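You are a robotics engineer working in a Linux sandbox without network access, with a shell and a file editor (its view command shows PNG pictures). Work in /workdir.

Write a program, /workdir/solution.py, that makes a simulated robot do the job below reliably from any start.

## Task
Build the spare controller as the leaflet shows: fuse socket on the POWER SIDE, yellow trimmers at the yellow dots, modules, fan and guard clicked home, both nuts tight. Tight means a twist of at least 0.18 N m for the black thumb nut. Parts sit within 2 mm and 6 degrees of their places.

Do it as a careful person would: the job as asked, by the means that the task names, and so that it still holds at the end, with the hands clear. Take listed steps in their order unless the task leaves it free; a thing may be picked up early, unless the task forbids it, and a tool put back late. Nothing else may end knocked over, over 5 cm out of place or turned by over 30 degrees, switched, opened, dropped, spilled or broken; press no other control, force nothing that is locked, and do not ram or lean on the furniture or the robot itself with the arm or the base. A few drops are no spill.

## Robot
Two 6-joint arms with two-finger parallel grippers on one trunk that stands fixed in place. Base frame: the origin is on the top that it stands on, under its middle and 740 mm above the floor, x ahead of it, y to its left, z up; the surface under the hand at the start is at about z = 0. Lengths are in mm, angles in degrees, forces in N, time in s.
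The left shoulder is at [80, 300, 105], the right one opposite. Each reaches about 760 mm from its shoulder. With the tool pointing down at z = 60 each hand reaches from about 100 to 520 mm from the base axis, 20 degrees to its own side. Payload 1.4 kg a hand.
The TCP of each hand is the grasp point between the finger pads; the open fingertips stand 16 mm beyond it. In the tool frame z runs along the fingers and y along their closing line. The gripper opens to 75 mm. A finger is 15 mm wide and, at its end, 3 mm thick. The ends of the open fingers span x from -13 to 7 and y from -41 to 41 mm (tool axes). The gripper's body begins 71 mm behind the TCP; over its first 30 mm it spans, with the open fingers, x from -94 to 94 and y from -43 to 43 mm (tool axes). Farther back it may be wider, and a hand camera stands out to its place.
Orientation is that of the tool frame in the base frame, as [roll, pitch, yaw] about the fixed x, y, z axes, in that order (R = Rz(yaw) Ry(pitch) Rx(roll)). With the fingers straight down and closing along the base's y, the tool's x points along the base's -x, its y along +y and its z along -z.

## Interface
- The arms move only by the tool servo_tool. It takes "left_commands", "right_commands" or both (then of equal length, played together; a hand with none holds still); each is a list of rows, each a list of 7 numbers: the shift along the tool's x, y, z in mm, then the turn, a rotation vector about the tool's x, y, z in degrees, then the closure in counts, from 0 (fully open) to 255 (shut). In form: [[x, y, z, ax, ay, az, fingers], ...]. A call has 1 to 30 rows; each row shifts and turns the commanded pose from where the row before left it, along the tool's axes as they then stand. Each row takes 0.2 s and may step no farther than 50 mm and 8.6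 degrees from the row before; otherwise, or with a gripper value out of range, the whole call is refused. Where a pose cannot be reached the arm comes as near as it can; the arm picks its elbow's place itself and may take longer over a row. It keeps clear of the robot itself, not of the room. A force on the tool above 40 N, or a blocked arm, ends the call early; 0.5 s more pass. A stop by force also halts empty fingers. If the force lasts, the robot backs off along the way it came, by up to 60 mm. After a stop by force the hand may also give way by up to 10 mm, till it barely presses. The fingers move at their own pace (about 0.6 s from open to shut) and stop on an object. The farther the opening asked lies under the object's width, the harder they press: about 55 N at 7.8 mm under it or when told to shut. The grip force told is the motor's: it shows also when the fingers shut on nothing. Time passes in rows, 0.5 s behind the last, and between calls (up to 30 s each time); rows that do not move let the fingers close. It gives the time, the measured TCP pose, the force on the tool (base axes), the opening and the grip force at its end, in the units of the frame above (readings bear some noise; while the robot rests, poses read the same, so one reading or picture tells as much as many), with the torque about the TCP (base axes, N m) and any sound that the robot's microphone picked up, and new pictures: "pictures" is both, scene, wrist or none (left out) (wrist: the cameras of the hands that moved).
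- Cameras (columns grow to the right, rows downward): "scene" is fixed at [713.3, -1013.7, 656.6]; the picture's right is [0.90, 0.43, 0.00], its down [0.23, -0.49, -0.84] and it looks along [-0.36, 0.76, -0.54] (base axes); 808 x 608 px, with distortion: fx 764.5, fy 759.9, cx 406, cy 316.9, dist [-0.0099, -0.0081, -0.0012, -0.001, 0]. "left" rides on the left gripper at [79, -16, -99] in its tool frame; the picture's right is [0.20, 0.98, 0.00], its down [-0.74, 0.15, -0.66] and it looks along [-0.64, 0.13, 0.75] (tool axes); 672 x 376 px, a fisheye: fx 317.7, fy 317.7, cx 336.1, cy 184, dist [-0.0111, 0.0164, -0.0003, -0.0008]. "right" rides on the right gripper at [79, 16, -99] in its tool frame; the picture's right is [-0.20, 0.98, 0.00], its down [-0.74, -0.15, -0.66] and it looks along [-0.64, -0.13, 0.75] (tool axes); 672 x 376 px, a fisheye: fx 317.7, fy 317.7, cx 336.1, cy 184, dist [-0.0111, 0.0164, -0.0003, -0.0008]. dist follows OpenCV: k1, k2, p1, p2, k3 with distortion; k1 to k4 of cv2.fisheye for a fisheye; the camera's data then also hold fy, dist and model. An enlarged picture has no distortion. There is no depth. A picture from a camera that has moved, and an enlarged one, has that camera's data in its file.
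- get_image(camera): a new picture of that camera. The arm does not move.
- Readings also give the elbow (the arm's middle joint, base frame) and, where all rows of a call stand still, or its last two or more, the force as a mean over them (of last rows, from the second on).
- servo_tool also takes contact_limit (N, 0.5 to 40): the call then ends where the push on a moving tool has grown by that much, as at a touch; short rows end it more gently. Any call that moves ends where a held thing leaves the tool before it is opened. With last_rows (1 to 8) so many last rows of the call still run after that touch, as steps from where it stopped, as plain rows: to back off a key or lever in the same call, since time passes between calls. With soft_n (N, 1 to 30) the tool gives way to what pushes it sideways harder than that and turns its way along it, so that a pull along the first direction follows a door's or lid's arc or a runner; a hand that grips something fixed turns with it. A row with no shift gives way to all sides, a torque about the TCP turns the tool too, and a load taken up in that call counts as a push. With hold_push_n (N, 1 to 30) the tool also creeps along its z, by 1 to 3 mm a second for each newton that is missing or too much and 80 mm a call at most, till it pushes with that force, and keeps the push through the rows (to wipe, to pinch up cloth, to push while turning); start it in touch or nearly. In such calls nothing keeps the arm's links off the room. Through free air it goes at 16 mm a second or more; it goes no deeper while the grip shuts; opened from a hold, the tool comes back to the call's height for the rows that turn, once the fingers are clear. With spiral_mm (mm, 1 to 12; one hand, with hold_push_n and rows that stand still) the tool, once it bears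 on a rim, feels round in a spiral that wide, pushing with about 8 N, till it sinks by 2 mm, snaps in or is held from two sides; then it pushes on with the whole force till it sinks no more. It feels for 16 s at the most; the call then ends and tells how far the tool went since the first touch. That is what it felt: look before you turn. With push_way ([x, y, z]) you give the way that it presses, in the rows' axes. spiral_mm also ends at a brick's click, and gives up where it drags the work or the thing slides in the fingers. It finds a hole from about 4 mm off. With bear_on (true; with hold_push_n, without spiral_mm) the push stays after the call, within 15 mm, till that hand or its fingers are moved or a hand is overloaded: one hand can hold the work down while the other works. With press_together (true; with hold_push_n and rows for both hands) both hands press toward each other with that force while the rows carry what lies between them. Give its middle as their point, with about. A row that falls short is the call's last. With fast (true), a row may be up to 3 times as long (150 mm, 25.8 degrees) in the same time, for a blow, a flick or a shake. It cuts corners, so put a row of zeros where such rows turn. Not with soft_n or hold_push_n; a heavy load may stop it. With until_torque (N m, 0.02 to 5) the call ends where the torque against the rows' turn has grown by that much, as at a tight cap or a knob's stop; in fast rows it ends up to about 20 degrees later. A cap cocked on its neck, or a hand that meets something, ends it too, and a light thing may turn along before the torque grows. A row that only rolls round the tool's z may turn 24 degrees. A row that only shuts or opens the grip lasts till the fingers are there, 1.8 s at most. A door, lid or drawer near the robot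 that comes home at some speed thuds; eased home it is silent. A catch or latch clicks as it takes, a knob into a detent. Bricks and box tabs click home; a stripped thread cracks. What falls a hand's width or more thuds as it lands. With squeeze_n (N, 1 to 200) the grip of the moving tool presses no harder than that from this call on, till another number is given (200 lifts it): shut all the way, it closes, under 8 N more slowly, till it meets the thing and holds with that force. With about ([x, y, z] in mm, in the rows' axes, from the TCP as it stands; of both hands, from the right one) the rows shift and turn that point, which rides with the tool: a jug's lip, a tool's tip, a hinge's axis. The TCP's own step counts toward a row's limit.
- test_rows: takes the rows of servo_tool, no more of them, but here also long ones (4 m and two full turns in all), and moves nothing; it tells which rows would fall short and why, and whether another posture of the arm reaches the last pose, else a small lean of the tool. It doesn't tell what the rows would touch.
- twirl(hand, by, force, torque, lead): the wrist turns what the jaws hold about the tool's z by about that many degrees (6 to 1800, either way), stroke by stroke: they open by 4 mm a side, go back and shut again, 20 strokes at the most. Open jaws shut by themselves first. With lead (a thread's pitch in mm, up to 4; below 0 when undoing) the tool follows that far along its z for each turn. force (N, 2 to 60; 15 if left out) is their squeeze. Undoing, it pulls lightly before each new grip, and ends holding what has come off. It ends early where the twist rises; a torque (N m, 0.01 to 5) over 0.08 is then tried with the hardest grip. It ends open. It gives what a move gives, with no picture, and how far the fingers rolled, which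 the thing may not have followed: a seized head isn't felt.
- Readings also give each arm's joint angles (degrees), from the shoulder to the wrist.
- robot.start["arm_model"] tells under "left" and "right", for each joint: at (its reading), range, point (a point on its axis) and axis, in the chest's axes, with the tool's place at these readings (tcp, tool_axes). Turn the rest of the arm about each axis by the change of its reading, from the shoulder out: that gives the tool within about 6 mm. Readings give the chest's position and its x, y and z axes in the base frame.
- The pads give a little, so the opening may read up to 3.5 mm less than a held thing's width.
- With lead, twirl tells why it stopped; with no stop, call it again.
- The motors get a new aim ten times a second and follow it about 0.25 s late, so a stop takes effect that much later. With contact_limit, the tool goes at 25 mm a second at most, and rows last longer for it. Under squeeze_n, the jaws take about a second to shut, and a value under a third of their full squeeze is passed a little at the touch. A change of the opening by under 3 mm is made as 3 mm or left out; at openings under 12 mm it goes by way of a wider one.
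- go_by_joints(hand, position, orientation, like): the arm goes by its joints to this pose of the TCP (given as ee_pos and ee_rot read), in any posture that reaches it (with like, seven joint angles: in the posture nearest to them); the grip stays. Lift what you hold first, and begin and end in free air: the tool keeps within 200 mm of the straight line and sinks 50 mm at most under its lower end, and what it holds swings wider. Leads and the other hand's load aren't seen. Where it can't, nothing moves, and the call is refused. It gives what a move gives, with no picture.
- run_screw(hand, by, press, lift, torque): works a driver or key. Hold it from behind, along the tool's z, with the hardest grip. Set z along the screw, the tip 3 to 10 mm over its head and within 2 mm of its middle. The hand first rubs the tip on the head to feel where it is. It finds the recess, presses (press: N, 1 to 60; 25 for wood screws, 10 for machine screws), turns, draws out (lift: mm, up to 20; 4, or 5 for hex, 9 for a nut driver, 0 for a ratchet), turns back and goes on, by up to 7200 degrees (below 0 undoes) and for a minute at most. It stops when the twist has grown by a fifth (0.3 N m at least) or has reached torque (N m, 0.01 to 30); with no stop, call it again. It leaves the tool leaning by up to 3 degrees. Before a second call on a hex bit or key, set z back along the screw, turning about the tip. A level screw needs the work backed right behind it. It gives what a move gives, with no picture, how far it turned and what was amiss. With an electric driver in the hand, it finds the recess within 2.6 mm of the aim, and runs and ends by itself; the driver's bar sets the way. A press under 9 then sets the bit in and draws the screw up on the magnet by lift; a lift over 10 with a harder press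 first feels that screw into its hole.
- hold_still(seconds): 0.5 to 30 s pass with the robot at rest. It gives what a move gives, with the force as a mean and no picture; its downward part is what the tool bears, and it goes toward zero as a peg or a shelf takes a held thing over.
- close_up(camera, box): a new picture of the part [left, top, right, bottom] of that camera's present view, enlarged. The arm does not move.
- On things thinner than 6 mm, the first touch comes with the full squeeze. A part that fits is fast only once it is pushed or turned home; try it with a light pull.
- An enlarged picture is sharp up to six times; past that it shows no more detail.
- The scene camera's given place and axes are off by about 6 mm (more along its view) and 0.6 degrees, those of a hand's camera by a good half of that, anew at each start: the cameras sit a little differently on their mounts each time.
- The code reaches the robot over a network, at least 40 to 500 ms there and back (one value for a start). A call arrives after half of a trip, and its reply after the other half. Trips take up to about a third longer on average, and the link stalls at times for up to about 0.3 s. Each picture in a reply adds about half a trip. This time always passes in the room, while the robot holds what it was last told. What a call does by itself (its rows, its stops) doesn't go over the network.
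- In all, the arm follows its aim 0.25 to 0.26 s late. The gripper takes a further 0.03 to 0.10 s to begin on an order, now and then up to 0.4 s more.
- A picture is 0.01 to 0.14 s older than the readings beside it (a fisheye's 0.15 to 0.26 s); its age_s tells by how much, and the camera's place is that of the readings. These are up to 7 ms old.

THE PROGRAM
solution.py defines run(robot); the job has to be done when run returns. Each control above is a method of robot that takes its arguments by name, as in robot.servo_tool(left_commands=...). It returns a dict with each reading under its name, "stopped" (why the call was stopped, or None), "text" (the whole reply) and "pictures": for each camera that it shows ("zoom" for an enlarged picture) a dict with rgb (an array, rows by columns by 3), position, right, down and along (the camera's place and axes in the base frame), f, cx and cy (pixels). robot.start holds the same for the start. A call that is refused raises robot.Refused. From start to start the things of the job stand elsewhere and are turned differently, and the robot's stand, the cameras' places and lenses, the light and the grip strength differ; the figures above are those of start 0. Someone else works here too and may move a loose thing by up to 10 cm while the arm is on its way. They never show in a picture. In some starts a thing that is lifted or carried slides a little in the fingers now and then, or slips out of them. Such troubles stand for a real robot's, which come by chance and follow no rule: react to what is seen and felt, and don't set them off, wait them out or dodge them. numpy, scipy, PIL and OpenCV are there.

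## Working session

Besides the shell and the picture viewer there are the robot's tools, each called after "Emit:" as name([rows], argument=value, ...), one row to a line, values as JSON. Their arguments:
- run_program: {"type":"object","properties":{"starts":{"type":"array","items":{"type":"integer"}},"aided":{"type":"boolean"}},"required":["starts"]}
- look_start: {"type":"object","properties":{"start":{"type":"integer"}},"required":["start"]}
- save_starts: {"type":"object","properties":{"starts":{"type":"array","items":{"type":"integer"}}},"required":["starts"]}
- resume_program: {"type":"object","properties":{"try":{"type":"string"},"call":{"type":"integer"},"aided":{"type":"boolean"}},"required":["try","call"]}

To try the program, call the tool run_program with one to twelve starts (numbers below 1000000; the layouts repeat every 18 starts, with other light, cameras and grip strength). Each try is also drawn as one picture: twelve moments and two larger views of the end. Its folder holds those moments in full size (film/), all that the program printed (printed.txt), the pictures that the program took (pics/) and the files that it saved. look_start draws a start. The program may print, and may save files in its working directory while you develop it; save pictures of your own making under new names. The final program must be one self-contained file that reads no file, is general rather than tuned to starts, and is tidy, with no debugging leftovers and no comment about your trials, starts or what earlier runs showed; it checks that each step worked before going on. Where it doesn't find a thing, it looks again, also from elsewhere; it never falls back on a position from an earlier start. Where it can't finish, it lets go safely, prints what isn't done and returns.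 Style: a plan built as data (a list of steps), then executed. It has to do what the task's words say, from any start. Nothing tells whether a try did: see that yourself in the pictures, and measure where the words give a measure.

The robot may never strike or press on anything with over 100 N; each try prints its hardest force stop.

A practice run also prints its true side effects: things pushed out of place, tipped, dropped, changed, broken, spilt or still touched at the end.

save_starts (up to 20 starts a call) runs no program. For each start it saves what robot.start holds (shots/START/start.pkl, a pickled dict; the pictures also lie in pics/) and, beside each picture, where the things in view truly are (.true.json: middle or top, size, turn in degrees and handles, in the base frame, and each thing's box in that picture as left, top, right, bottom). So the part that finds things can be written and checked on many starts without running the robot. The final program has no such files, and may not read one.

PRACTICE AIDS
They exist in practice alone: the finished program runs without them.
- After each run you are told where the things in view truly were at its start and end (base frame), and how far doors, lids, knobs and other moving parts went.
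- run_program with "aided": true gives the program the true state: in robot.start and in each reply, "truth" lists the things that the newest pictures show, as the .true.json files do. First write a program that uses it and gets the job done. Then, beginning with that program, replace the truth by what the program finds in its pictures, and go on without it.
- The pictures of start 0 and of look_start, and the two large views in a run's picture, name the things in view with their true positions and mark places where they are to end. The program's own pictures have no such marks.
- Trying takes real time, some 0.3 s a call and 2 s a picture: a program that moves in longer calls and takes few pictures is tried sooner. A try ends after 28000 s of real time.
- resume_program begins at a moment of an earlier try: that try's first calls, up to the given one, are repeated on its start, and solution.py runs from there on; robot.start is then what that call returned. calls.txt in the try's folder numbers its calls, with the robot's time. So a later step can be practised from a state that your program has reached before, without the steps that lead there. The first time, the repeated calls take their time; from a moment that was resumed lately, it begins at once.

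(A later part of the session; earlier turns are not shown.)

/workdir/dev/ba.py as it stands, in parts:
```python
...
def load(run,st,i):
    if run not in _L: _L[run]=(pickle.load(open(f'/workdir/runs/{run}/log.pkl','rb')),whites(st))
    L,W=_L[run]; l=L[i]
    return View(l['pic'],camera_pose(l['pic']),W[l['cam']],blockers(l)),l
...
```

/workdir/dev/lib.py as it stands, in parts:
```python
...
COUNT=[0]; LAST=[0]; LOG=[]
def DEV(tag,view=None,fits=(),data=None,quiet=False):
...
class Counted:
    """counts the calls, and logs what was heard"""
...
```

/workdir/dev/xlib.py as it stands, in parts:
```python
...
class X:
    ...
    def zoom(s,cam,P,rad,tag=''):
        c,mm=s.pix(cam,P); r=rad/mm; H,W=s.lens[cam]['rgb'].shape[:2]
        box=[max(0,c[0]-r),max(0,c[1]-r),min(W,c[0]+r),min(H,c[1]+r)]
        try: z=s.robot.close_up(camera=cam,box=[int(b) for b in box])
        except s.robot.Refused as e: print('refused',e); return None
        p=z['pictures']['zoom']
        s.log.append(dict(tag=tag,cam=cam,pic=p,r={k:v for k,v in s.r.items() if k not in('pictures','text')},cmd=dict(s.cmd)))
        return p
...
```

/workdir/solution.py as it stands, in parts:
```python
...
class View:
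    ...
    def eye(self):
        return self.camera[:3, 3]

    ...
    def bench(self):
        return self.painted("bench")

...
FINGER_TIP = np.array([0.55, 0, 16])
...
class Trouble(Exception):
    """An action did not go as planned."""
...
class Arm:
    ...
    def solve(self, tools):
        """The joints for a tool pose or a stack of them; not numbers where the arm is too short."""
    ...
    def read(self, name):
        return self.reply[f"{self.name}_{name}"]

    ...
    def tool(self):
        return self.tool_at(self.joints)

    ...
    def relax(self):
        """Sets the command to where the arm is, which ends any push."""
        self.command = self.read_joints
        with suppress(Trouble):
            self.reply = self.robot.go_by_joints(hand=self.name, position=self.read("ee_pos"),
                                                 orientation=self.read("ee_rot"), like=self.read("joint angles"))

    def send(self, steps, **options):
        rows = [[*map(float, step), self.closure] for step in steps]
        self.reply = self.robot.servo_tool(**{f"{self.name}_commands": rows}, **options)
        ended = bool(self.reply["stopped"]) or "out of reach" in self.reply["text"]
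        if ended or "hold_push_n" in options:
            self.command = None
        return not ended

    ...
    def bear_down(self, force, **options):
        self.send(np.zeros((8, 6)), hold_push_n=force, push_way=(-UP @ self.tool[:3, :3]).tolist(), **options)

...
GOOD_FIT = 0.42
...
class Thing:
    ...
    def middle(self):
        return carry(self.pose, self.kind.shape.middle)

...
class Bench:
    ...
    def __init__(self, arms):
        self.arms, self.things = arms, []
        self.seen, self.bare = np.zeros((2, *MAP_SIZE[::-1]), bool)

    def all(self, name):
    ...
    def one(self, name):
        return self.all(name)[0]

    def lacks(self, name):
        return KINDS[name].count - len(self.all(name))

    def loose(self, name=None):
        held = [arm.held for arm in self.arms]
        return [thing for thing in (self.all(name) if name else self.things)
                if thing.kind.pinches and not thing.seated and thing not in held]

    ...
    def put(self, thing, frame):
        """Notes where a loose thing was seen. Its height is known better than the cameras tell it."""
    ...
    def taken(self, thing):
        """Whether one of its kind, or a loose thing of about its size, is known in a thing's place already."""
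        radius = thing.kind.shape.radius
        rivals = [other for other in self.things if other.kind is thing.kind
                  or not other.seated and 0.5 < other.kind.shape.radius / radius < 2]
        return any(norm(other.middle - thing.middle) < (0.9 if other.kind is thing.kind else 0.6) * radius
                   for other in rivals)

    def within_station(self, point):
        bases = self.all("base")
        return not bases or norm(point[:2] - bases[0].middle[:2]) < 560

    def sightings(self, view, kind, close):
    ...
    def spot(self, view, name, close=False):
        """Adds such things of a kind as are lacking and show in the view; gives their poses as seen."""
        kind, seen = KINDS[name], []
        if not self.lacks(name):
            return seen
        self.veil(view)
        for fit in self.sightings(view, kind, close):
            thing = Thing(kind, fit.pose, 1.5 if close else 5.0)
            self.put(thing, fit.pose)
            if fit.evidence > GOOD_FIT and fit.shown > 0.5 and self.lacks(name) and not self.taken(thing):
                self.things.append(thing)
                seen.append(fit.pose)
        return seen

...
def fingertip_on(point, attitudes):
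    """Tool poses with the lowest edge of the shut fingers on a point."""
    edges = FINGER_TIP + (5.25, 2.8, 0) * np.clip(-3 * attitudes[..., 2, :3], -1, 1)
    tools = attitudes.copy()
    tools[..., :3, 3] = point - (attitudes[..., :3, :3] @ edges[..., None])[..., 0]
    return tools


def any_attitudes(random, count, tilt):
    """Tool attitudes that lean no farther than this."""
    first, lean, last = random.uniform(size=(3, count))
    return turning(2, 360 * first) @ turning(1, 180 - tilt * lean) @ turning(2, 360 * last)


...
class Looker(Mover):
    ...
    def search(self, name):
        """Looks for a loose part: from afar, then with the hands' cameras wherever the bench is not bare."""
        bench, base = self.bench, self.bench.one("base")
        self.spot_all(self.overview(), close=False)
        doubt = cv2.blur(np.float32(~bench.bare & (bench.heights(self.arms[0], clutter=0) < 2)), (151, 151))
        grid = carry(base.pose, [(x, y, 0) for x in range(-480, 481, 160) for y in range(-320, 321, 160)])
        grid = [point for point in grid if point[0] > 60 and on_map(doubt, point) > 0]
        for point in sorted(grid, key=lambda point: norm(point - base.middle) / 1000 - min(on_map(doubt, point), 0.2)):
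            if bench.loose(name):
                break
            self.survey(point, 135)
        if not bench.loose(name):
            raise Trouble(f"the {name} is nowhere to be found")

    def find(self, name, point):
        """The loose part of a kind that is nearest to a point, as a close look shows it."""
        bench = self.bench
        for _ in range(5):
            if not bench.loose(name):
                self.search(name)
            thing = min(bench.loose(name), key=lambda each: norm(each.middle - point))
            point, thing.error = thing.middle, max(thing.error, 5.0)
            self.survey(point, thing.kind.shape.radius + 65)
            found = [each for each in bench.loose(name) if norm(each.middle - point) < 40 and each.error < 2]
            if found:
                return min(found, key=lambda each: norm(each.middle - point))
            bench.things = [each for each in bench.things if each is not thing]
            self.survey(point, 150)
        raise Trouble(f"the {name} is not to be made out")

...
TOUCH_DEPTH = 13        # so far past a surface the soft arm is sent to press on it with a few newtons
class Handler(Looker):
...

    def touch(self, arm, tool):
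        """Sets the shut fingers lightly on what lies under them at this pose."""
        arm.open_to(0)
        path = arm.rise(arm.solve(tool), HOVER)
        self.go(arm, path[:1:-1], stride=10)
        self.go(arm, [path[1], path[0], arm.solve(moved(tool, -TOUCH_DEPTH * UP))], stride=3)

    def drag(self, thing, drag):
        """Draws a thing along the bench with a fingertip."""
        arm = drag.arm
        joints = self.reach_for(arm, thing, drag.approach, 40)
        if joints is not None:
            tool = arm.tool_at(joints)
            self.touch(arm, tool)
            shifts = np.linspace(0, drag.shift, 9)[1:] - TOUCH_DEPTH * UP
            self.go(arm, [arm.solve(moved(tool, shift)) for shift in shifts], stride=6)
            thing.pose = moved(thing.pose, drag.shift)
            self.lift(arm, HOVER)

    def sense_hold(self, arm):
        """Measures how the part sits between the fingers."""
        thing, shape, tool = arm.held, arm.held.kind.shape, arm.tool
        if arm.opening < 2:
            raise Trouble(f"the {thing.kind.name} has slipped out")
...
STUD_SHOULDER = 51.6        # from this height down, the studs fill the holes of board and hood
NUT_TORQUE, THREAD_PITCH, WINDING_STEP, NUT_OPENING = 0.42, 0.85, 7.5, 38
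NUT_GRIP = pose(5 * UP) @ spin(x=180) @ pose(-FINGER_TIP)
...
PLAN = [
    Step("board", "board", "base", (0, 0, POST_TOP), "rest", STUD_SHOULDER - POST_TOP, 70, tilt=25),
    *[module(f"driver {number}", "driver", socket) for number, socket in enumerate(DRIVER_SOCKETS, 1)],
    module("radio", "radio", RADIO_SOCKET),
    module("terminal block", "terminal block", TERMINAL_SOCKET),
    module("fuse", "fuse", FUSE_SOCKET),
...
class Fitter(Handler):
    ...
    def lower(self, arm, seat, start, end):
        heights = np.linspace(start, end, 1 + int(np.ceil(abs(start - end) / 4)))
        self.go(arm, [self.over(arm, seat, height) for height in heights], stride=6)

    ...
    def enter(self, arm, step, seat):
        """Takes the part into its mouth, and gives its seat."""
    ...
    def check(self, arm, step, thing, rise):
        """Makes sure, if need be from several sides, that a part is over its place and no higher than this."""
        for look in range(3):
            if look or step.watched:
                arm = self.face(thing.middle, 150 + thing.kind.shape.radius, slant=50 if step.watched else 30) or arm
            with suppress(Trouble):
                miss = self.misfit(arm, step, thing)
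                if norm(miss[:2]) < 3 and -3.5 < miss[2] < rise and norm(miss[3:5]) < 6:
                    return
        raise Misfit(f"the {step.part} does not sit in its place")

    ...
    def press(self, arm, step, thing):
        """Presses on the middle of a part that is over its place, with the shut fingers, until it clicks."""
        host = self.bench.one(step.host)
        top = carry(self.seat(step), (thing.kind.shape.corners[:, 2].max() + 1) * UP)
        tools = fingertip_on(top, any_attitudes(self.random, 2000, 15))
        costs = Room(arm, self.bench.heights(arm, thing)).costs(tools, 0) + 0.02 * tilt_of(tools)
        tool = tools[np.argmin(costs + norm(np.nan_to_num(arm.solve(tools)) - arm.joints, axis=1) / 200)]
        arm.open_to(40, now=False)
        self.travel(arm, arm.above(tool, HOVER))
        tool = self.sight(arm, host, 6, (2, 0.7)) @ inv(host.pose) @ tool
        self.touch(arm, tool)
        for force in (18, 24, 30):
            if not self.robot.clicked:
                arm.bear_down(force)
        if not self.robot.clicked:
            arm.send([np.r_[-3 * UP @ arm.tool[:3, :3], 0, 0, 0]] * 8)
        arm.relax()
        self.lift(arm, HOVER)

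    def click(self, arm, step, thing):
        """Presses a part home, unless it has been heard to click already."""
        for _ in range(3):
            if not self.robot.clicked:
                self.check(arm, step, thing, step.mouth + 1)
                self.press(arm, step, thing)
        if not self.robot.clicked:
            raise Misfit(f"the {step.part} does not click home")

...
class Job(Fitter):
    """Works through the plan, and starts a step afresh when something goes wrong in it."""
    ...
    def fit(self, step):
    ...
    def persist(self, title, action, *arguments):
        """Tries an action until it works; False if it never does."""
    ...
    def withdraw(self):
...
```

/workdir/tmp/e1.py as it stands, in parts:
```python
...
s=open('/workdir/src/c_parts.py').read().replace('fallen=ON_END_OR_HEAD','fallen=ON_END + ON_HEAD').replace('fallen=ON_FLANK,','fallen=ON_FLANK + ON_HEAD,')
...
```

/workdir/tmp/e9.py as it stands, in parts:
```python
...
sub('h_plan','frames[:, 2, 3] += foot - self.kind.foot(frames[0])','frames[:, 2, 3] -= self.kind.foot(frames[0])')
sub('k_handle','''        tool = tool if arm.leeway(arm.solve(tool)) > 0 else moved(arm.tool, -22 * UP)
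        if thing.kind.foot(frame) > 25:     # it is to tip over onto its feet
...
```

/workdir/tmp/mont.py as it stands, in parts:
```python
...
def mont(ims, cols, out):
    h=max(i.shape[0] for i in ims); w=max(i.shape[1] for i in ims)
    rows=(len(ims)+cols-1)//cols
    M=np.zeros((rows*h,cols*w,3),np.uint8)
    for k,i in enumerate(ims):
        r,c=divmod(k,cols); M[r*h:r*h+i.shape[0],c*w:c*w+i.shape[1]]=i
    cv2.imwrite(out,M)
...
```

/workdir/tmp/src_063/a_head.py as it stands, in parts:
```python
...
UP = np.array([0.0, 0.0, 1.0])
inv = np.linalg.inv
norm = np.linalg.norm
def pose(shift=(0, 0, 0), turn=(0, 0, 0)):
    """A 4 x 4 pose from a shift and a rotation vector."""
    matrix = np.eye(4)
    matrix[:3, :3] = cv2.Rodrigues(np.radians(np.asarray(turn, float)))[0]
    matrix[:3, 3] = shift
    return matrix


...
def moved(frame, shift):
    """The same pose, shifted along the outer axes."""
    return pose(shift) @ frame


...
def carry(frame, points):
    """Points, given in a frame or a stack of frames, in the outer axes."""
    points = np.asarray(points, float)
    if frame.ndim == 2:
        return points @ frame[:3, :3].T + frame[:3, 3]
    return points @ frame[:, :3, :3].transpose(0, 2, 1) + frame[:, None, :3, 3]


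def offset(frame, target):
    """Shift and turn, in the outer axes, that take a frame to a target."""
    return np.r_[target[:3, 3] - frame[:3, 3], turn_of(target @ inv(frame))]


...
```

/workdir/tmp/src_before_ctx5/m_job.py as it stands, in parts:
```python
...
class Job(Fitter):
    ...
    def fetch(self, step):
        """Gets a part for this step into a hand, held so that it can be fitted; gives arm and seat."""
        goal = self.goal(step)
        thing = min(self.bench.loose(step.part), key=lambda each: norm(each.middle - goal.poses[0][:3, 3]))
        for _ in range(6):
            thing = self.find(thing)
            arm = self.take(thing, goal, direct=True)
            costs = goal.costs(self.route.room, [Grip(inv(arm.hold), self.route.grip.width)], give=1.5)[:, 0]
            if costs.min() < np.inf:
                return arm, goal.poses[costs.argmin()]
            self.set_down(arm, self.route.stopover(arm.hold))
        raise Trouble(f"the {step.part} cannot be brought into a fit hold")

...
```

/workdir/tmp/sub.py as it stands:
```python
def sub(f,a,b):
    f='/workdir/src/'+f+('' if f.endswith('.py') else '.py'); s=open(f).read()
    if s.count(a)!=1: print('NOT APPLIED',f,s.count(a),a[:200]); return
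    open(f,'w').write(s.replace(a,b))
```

View /workdir/tmp/a.png

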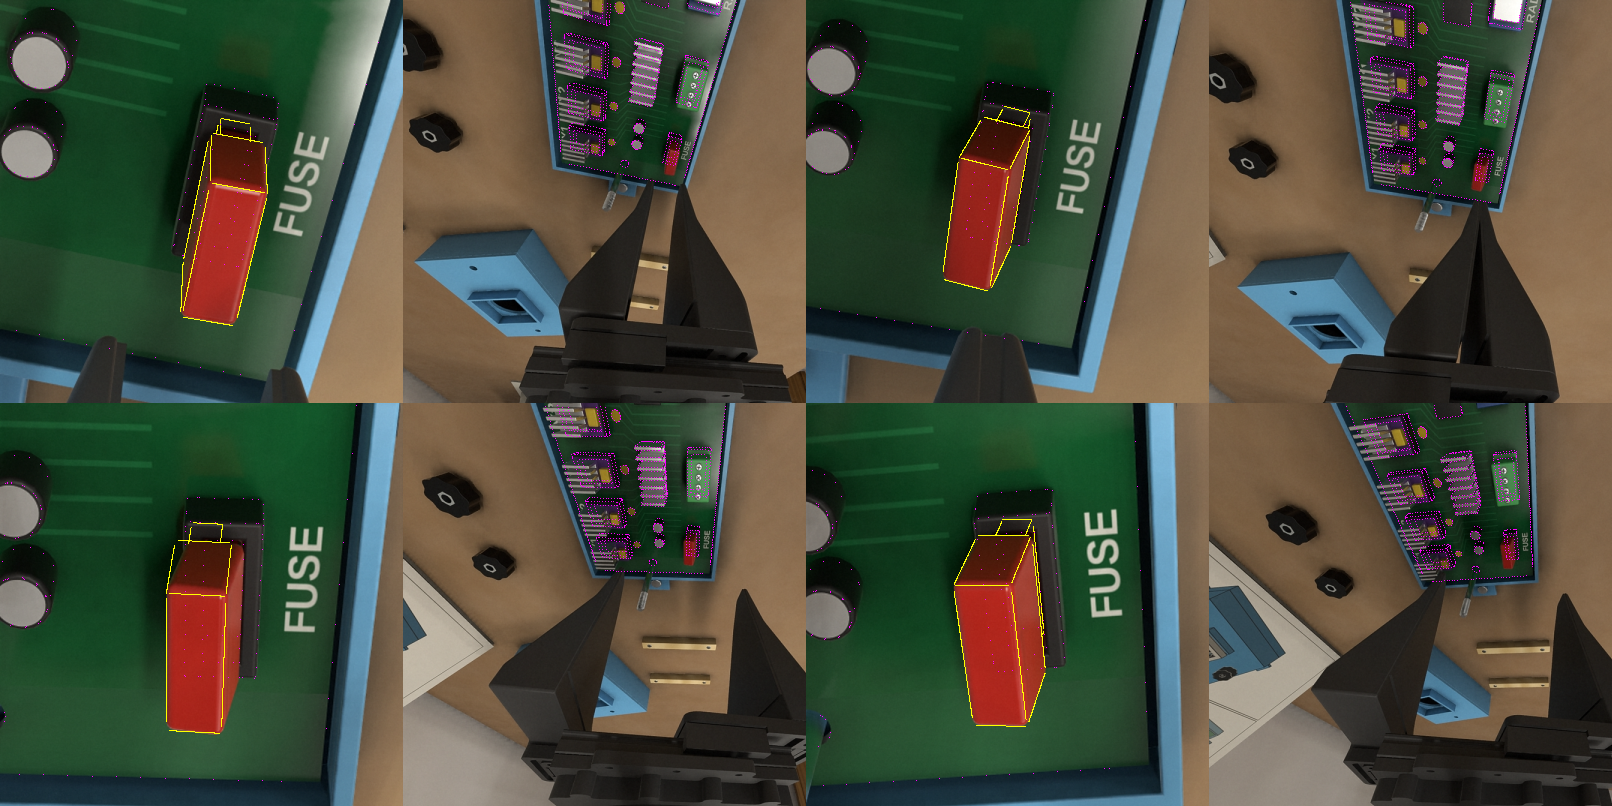

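```bash
cd /workdir && cat > tmp/f2.py <<'E'
import sys,glob,os,json,cv2,numpy as np
sys.path.insert(0,'/workdir/tmp')
from mont import mont
ims=[]
for run in ('063_start154','063_start168'):
    pics=sorted(glob.glob(f'/workdir/runs/{run}/pics/*zoom.png'),key=lambda f:int(os.path.basename(f).split('_')[0]))
    got=[]
    for f in pics:
        if json.load(open(f[:-3]+'json'))['f']<1100: continue
        im=cv2.imread(f); s=im[::4,::4].astype(int)
        red=((s[...,2]>2.2*s[...,1]+10)&(s[...,2]>70)).mean(); green=((s[...,1]>1.4*s[...,2]+5)).mean()
        if red>.015 and green>.15: got.append(f)
    print(run,[os.path.basename(f)[:-9] for f in got])
    for f in got[:12]:
        im=cv2.resize(cv2.imread(f),(266,266),interpolation=cv2.INTER_AREA); cv2.putText(im,os.path.basename(f)[:-9],(4,16),0,.55,(255,255,255),1); ims.append(im)
    while len(ims)%6: ims.append(np.zeros((266,266,3),np.uint8))
mont(ims,6,'/workdir/tmp/a.png')
E
python tmp/f2.py; cat dev/exp3.py; cat dev/full.py; grep -n "def fingertip_on" -A10 src/*.py | cut -d- -f3-; grep -n "def any_attitudes" -A10 src/*.py | cut -d- -f3-; grep -n "FINGER_TIP =" src/*.py; grep -n "def go" -A8 src/i_move.py
```

```text
063_start154 ['676', '679', '692', '696', '700', '712', '715', '720', '723', '726']
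063_start168 ['692', '695', '709', '723', '727', '731', '742', '752', '769', '778', '781', '784']
import sys; sys.path.insert(0,'/workdir/dev')
import lib,os,re
import numpy as np
from lib import *
class Limited(Counted):
    def __getattr__(s,name):
        if COUNT[0]>330: raise SystemExit
        return Counted.__getattr__(s,name)
def run(robot):
    try: work(robot)
    except SystemExit: print('cut short')
def work(robot):
    lib.ATTEMPTS=3
    start=int(os.getcwd().split('start')[-1]); rnd=np.random.default_rng(start)
    job=Job(Limited(robot)); job.persist('b',job.get_bearings)
    for n in ('board','hood'):
        step=next(s for s in PLAN if s.part==n)
        def drop():
            job.clear_way(step)
            arm,seat=job.fetch(step)
            off=pose(np.r_[rnd.normal(0,(14,14) if start%2 else (5,5)),0],(0,0,rnd.normal(0,6)))
            DEV('DROP '+n,data=offset(np.eye(4),off))
            job.travel(arm,job.over(arm,seat@off,step.headroom))
            arm.open_to(arm.opening+12)
            th=arm.held; th.pose,arm.held=arm.tool@arm.hold,None
            th.pose,th.error=moved(th.pose,-th.foot*UP),20.0
            job.lift(arm,HOVER)
        job.persist('drop',drop)
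        checkpoint(job,'dropped')
        if not job.persist(step.title,job.fit,step): break
        DEV('FITTED '+n)
    job.withdraw()
import sys; sys.path.insert(0,'/workdir/dev')
import lib
def run(robot):
    lib.run(lib.Counted(robot))
    lib.DEV('END',data=f'maxrss {__import__("resource").getrusage(0).ru_maxrss//1024} MB wall {lib.time.time()-lib.T0:.0f} cpu {lib.time.process_time():.0f}')
src/h_plan.py:145:def fingertip_on(point, attitudes):
    """Tool poses with the lowest edge of the shut fingers on a point."""
    edges = FINGER_TIP + (5.25, 2.8, 0) * np.clip(-3 * attitudes[..., 2, :3], -1, 1)
    tools = attitudes.copy()
    tools[..., :3, 3] = point - (attitudes[..., :3, :3] @ edges[..., None])[..., 0]
    return tools


def any_attitudes(random, count, tilt):
    """Tool attitudes that lean no farther than this."""
    first, lean, last = random.uniform(size=(3, count))
src/h_plan.py:153:def any_attitudes(random, count, tilt):
    """Tool attitudes that lean no farther than this."""
    first, lean, last = random.uniform(size=(3, count))
    return turning(2, 360 * first) @ turning(1, 180 - tilt * lean) @ turning(2, 360 * last)


def lean_cost(lean, most):
    return 0.5 * (lean / max(most, 1)) ** 2


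def with_leans(costs, most):
src/e_arm.py:16:FINGER_TIP = np.array([0.55, 0, 16])
19:    def go(self, arm, path, **options):
20-        self.other(arm).command = None
21-        if not arm.follow(path, **options):
22-            raise Trouble(f"the {arm.name} arm was stopped: {arm.reply['stopped'] or 'out of reach'}")
23-
24-    def swing(self, arm, joints):
25-        """Goes to high joints by way of the folded posture, which clears everything on the bench."""
26-        turn = np.eye(6)[0]
27-        start = arm.rise(arm.joints, np.clip(260 - arm.tool[2, 3], 1, 170))[::-7][::-1]
```

View /workdir/tmp/a.png

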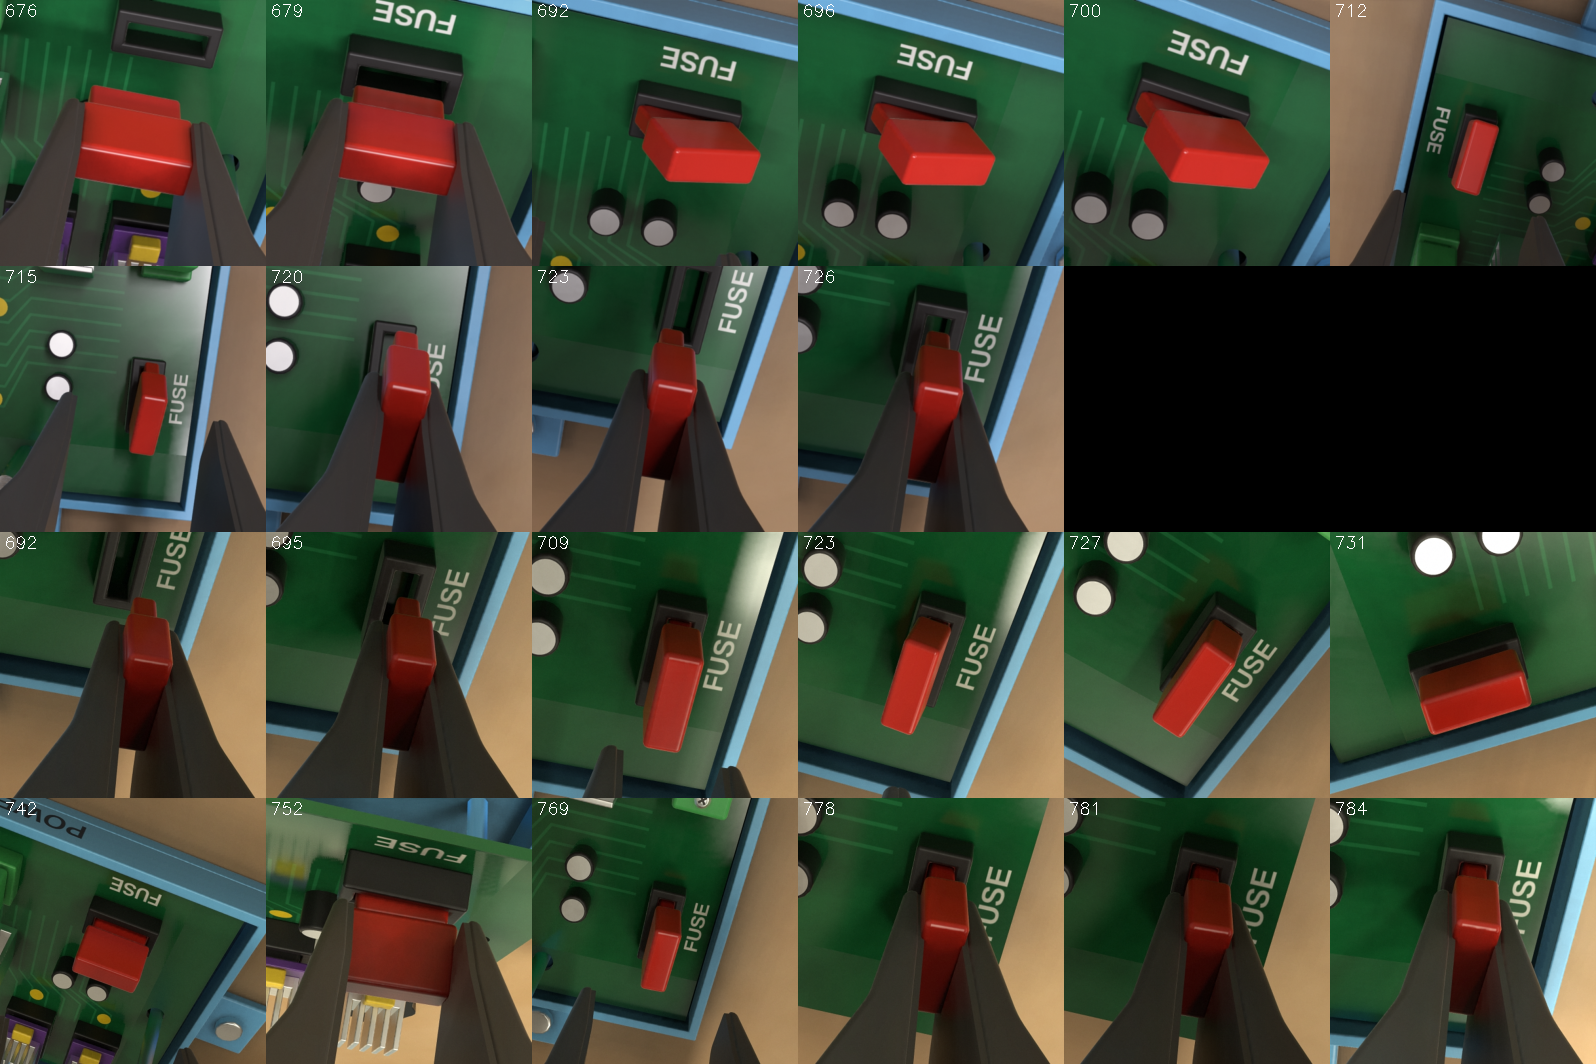

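```bash
cd /workdir/tmp && python - <<'E'
from sub import sub
# false sightings
sub('f_bench','''        self.arms, self.things = arms, []
''','''        self.arms, self.things = arms, []
        self.phantoms = []      # what was sighted from afar, and was not there at a close look
''')
sub('f_bench','''        return not bases or norm(point[:2] - bases[0].middle[:2]) < 560
''','''        return point[0] > 0 and (not bases or norm(point[:2] - bases[0].middle[:2]) < 560)

    def refuted(self, thing):
        return any(each.kind is thing.kind and norm(each.middle - thing.middle) < 40 for each in self.phantoms)
''')
sub('f_bench','''            self.put(thing, fit.pose)
            if fit.evidence > GOOD_FIT and fit.shown > 0.5 and self.lacks(name) and not self.taken(thing):
''','''            self.put(thing, fit.pose)
            plain = fit.evidence > GOOD_FIT and fit.shown > 0.5 and (close or not self.refuted(thing))
            if plain and self.lacks(name) and not self.taken(thing):
''')
sub('j_look','''        if not bench.loose(name):
            raise Trouble(f"the {name} is nowhere to be found")
''','''        if not bench.loose(name):
            bench.phantoms.clear()
            raise Trouble(f"the {name} is nowhere to be found")
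''')
sub('j_look','''            bench.things = [each for each in bench.things if each is not thing]
''','''            bench.things = [each for each in bench.things if each is not thing]
            bench.phantoms.append(thing)
''')
# steered press
sub('k_handle','''    def touch(self, arm, tool):''','''    def touch(self, arm, tool, depth=TOUCH_DEPTH):''')
sub('k_handle','''arm.solve(moved(tool, -TOUCH_DEPTH * UP))], stride=3)''','''arm.solve(moved(tool, -depth * UP))], stride=3)''')
sub('l_fit','''                if norm(miss[:2]) < 3 and -3.5 < miss[2] < rise and norm(miss[3:5]) < 6:
''','''                lean = 15 if step.fasten == "click" and miss[2] < 2.8 else 6    # pressing rights a plug that is in
                if norm(miss[:2]) < 3 and -3.5 < miss[2] < rise and norm(miss[3:5]) < lean:
''')
sub('l_fit','''        """Presses on the middle of a part that is over its place, with the shut fingers, until it clicks."""
        host = self.bench.one(step.host)
        top = carry(self.seat(step), (thing.kind.shape.corners[:, 2].max() + 1) * UP)
        tools = fingertip_on(top, any_attitudes(self.random, 2000, 15))
''','''        """Sets the shut fingers on a part, and steers its top over its place as they press, until it clicks."""
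        host, height = self.bench.one(step.host), thing.kind.shape.corners[:, 2].max() + 1
        lean = height * thing.pose[:3, 2] * (1, 1, 0)
        tools = fingertip_on(carry(self.seat(step), height * UP), any_attitudes(self.random, 2000, 15))
''')
sub('l_fit','''        self.touch(arm, tool)
        for force in (18, 24, 30):
            if not self.robot.clicked:
                arm.bear_down(force)
                DEV("poked", data=np.r_[offset(tool, arm.tool), force, arm.read("ft_force")])
        if not self.robot.clicked:
            arm.send([np.r_[-3 * UP @ arm.tool[:3, :3], 0, 0, 0]] * 8)
            DEV("rammed", data=np.r_[offset(tool, arm.tool), force, arm.read("ft_force")])
        arm.relax()
''','''        self.touch(arm, moved(tool, lean), depth=6)
        for _ in range(40):
            stray = (carry(arm.tool - tool, FINGER_TIP) + 0.3 * lean) * (1, 1, 0)
            DEV("poked", data=np.r_[stray[:2], (arm.tool - tool)[2, 3], lean[:2], arm.read("ft_force")])
            if self.robot.clicked or arm.read("ft_force")[2] > PRESS_LIMIT:
                break
            if not arm.send([np.r_[-(0.6 * stray + 2.5 * UP) @ arm.tool[:3, :3], 0, 0, 0]]):
                break
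        arm.relax()
''')
sub('l_fit','''        for _ in range(3):
            if not self.robot.clicked:
                self.check(arm, step, thing, step.mouth + 1)''','''        for _ in range(6):
            if not self.robot.clicked:
                self.check(arm, step, thing, step.mouth + 1)''')
sub('l_fit','''NUT_TORQUE, THREAD_PITCH''','''PRESS_LIMIT = 36
NUT_TORQUE, THREAD_PITCH''')
E
cd ..; grep -n "^def carry" -A4 src/a_head.py; grep -n "within_station" src/*.py; grep -h "rammed" runs/0[456]*/log.txt | wc -l; grep -h "poked" runs/0[456]*/log.txt | awk '{print $(NF-4), $(NF-3)}' | grep -o "\b\(18\|24\|30\)\.\s" | sort | uniq -c
for p in guard fan driver radio terminal; do echo $p $(for d in runs/0[456]*; do [ -f $d/log.txt ] && awk -v p="CHECK $p" 'index($0,p){print FILENAME; exit}' $d/log.txt; done | wc -l); done
cat > dev/exp5.py <<'E'
"""press practice: parts are not pushed home in the grip, and the fuse is tilted in its socket"""
import sys; sys.path.insert(0,'/workdir/dev')
import lib,os,re
import numpy as np
from lib import *
class Limited(Counted):
    def __getattr__(s,name):
        if COUNT[0]>620: raise SystemExit
        return Counted.__getattr__(s,name)
class Lazy(Job):
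    def feel(self,arm,step,seat):
        if step.part=='fuse' and self.height(arm,seat)<step.mouth-1:
            self.lower(arm,seat,self.height(arm,seat),-4); return True
        return Job.feel(self,arm,step,seat)
    def offer(self,arm,step,seat):
        if step.fasten!='click': return Job.offer(self,arm,step,seat)
        self.robot.clicked=False
        seat=self.enter(arm,step,seat)
        if step.part=='fuse' and not self.robot.clicked and self.tilting:
            side=self.tilting*seat[:3,1]
            for k in range(14):
                if self.robot.clicked: break
                arm.send([np.r_[(1.5*side-(1.5 if k>3 else 0)*UP)@arm.tool[:3,:3],0,0,0]])
            DEV('TILTED',data=np.r_[offset(np.eye(4),inv(seat)@arm.tool@arm.hold),arm.read('ft_force')])
            arm.command=None
        DEV('OFFERED '+step.part,data=str(self.robot.clicked))
def run(robot):
    try: work(robot)
    except SystemExit: print('cut short')
def work(robot):
    lib.ATTEMPTS=3
    start=int(os.getcwd().split('start')[-1])
    job=Lazy(Limited(robot)); job.tilting=(1,-1,0)[(start//18)%3]; job.persist('b',job.get_bearings)
    names=['board','fuse']+(['hood','fan','guard'] if start%18 in (3,5,14) else ['radio'] if start%2 else ['driver'])
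    for n in names:
        step=next(s for s in PLAN if s.part==n)
        if not job.persist(step.title,job.fit,step): break
        DEV('FITTED '+n)
    job.withdraw()
E
python -c "
import sys; sys.path.insert(0,'dev'); import lib; print('ok')"; cp dev/exp5.py solution.py
```

```text
64:def carry(frame, points):
65-    """Points, given in a frame or a stack of frames, in the outer axes."""
66-    points = np.asarray(points, float)
67-    if frame.ndim == 2:
68-        return points @ frame[:3, :3].T + frame[:3, 3]
src/f_bench.py:147:    def within_station(self, point):
src/f_bench.py:163:            if not self.within_station(point):
5
     65 18. 
      7 24. 
      1 30. 
guard 27
fan 31
driver 0
radio 0
terminal 0
ok
```

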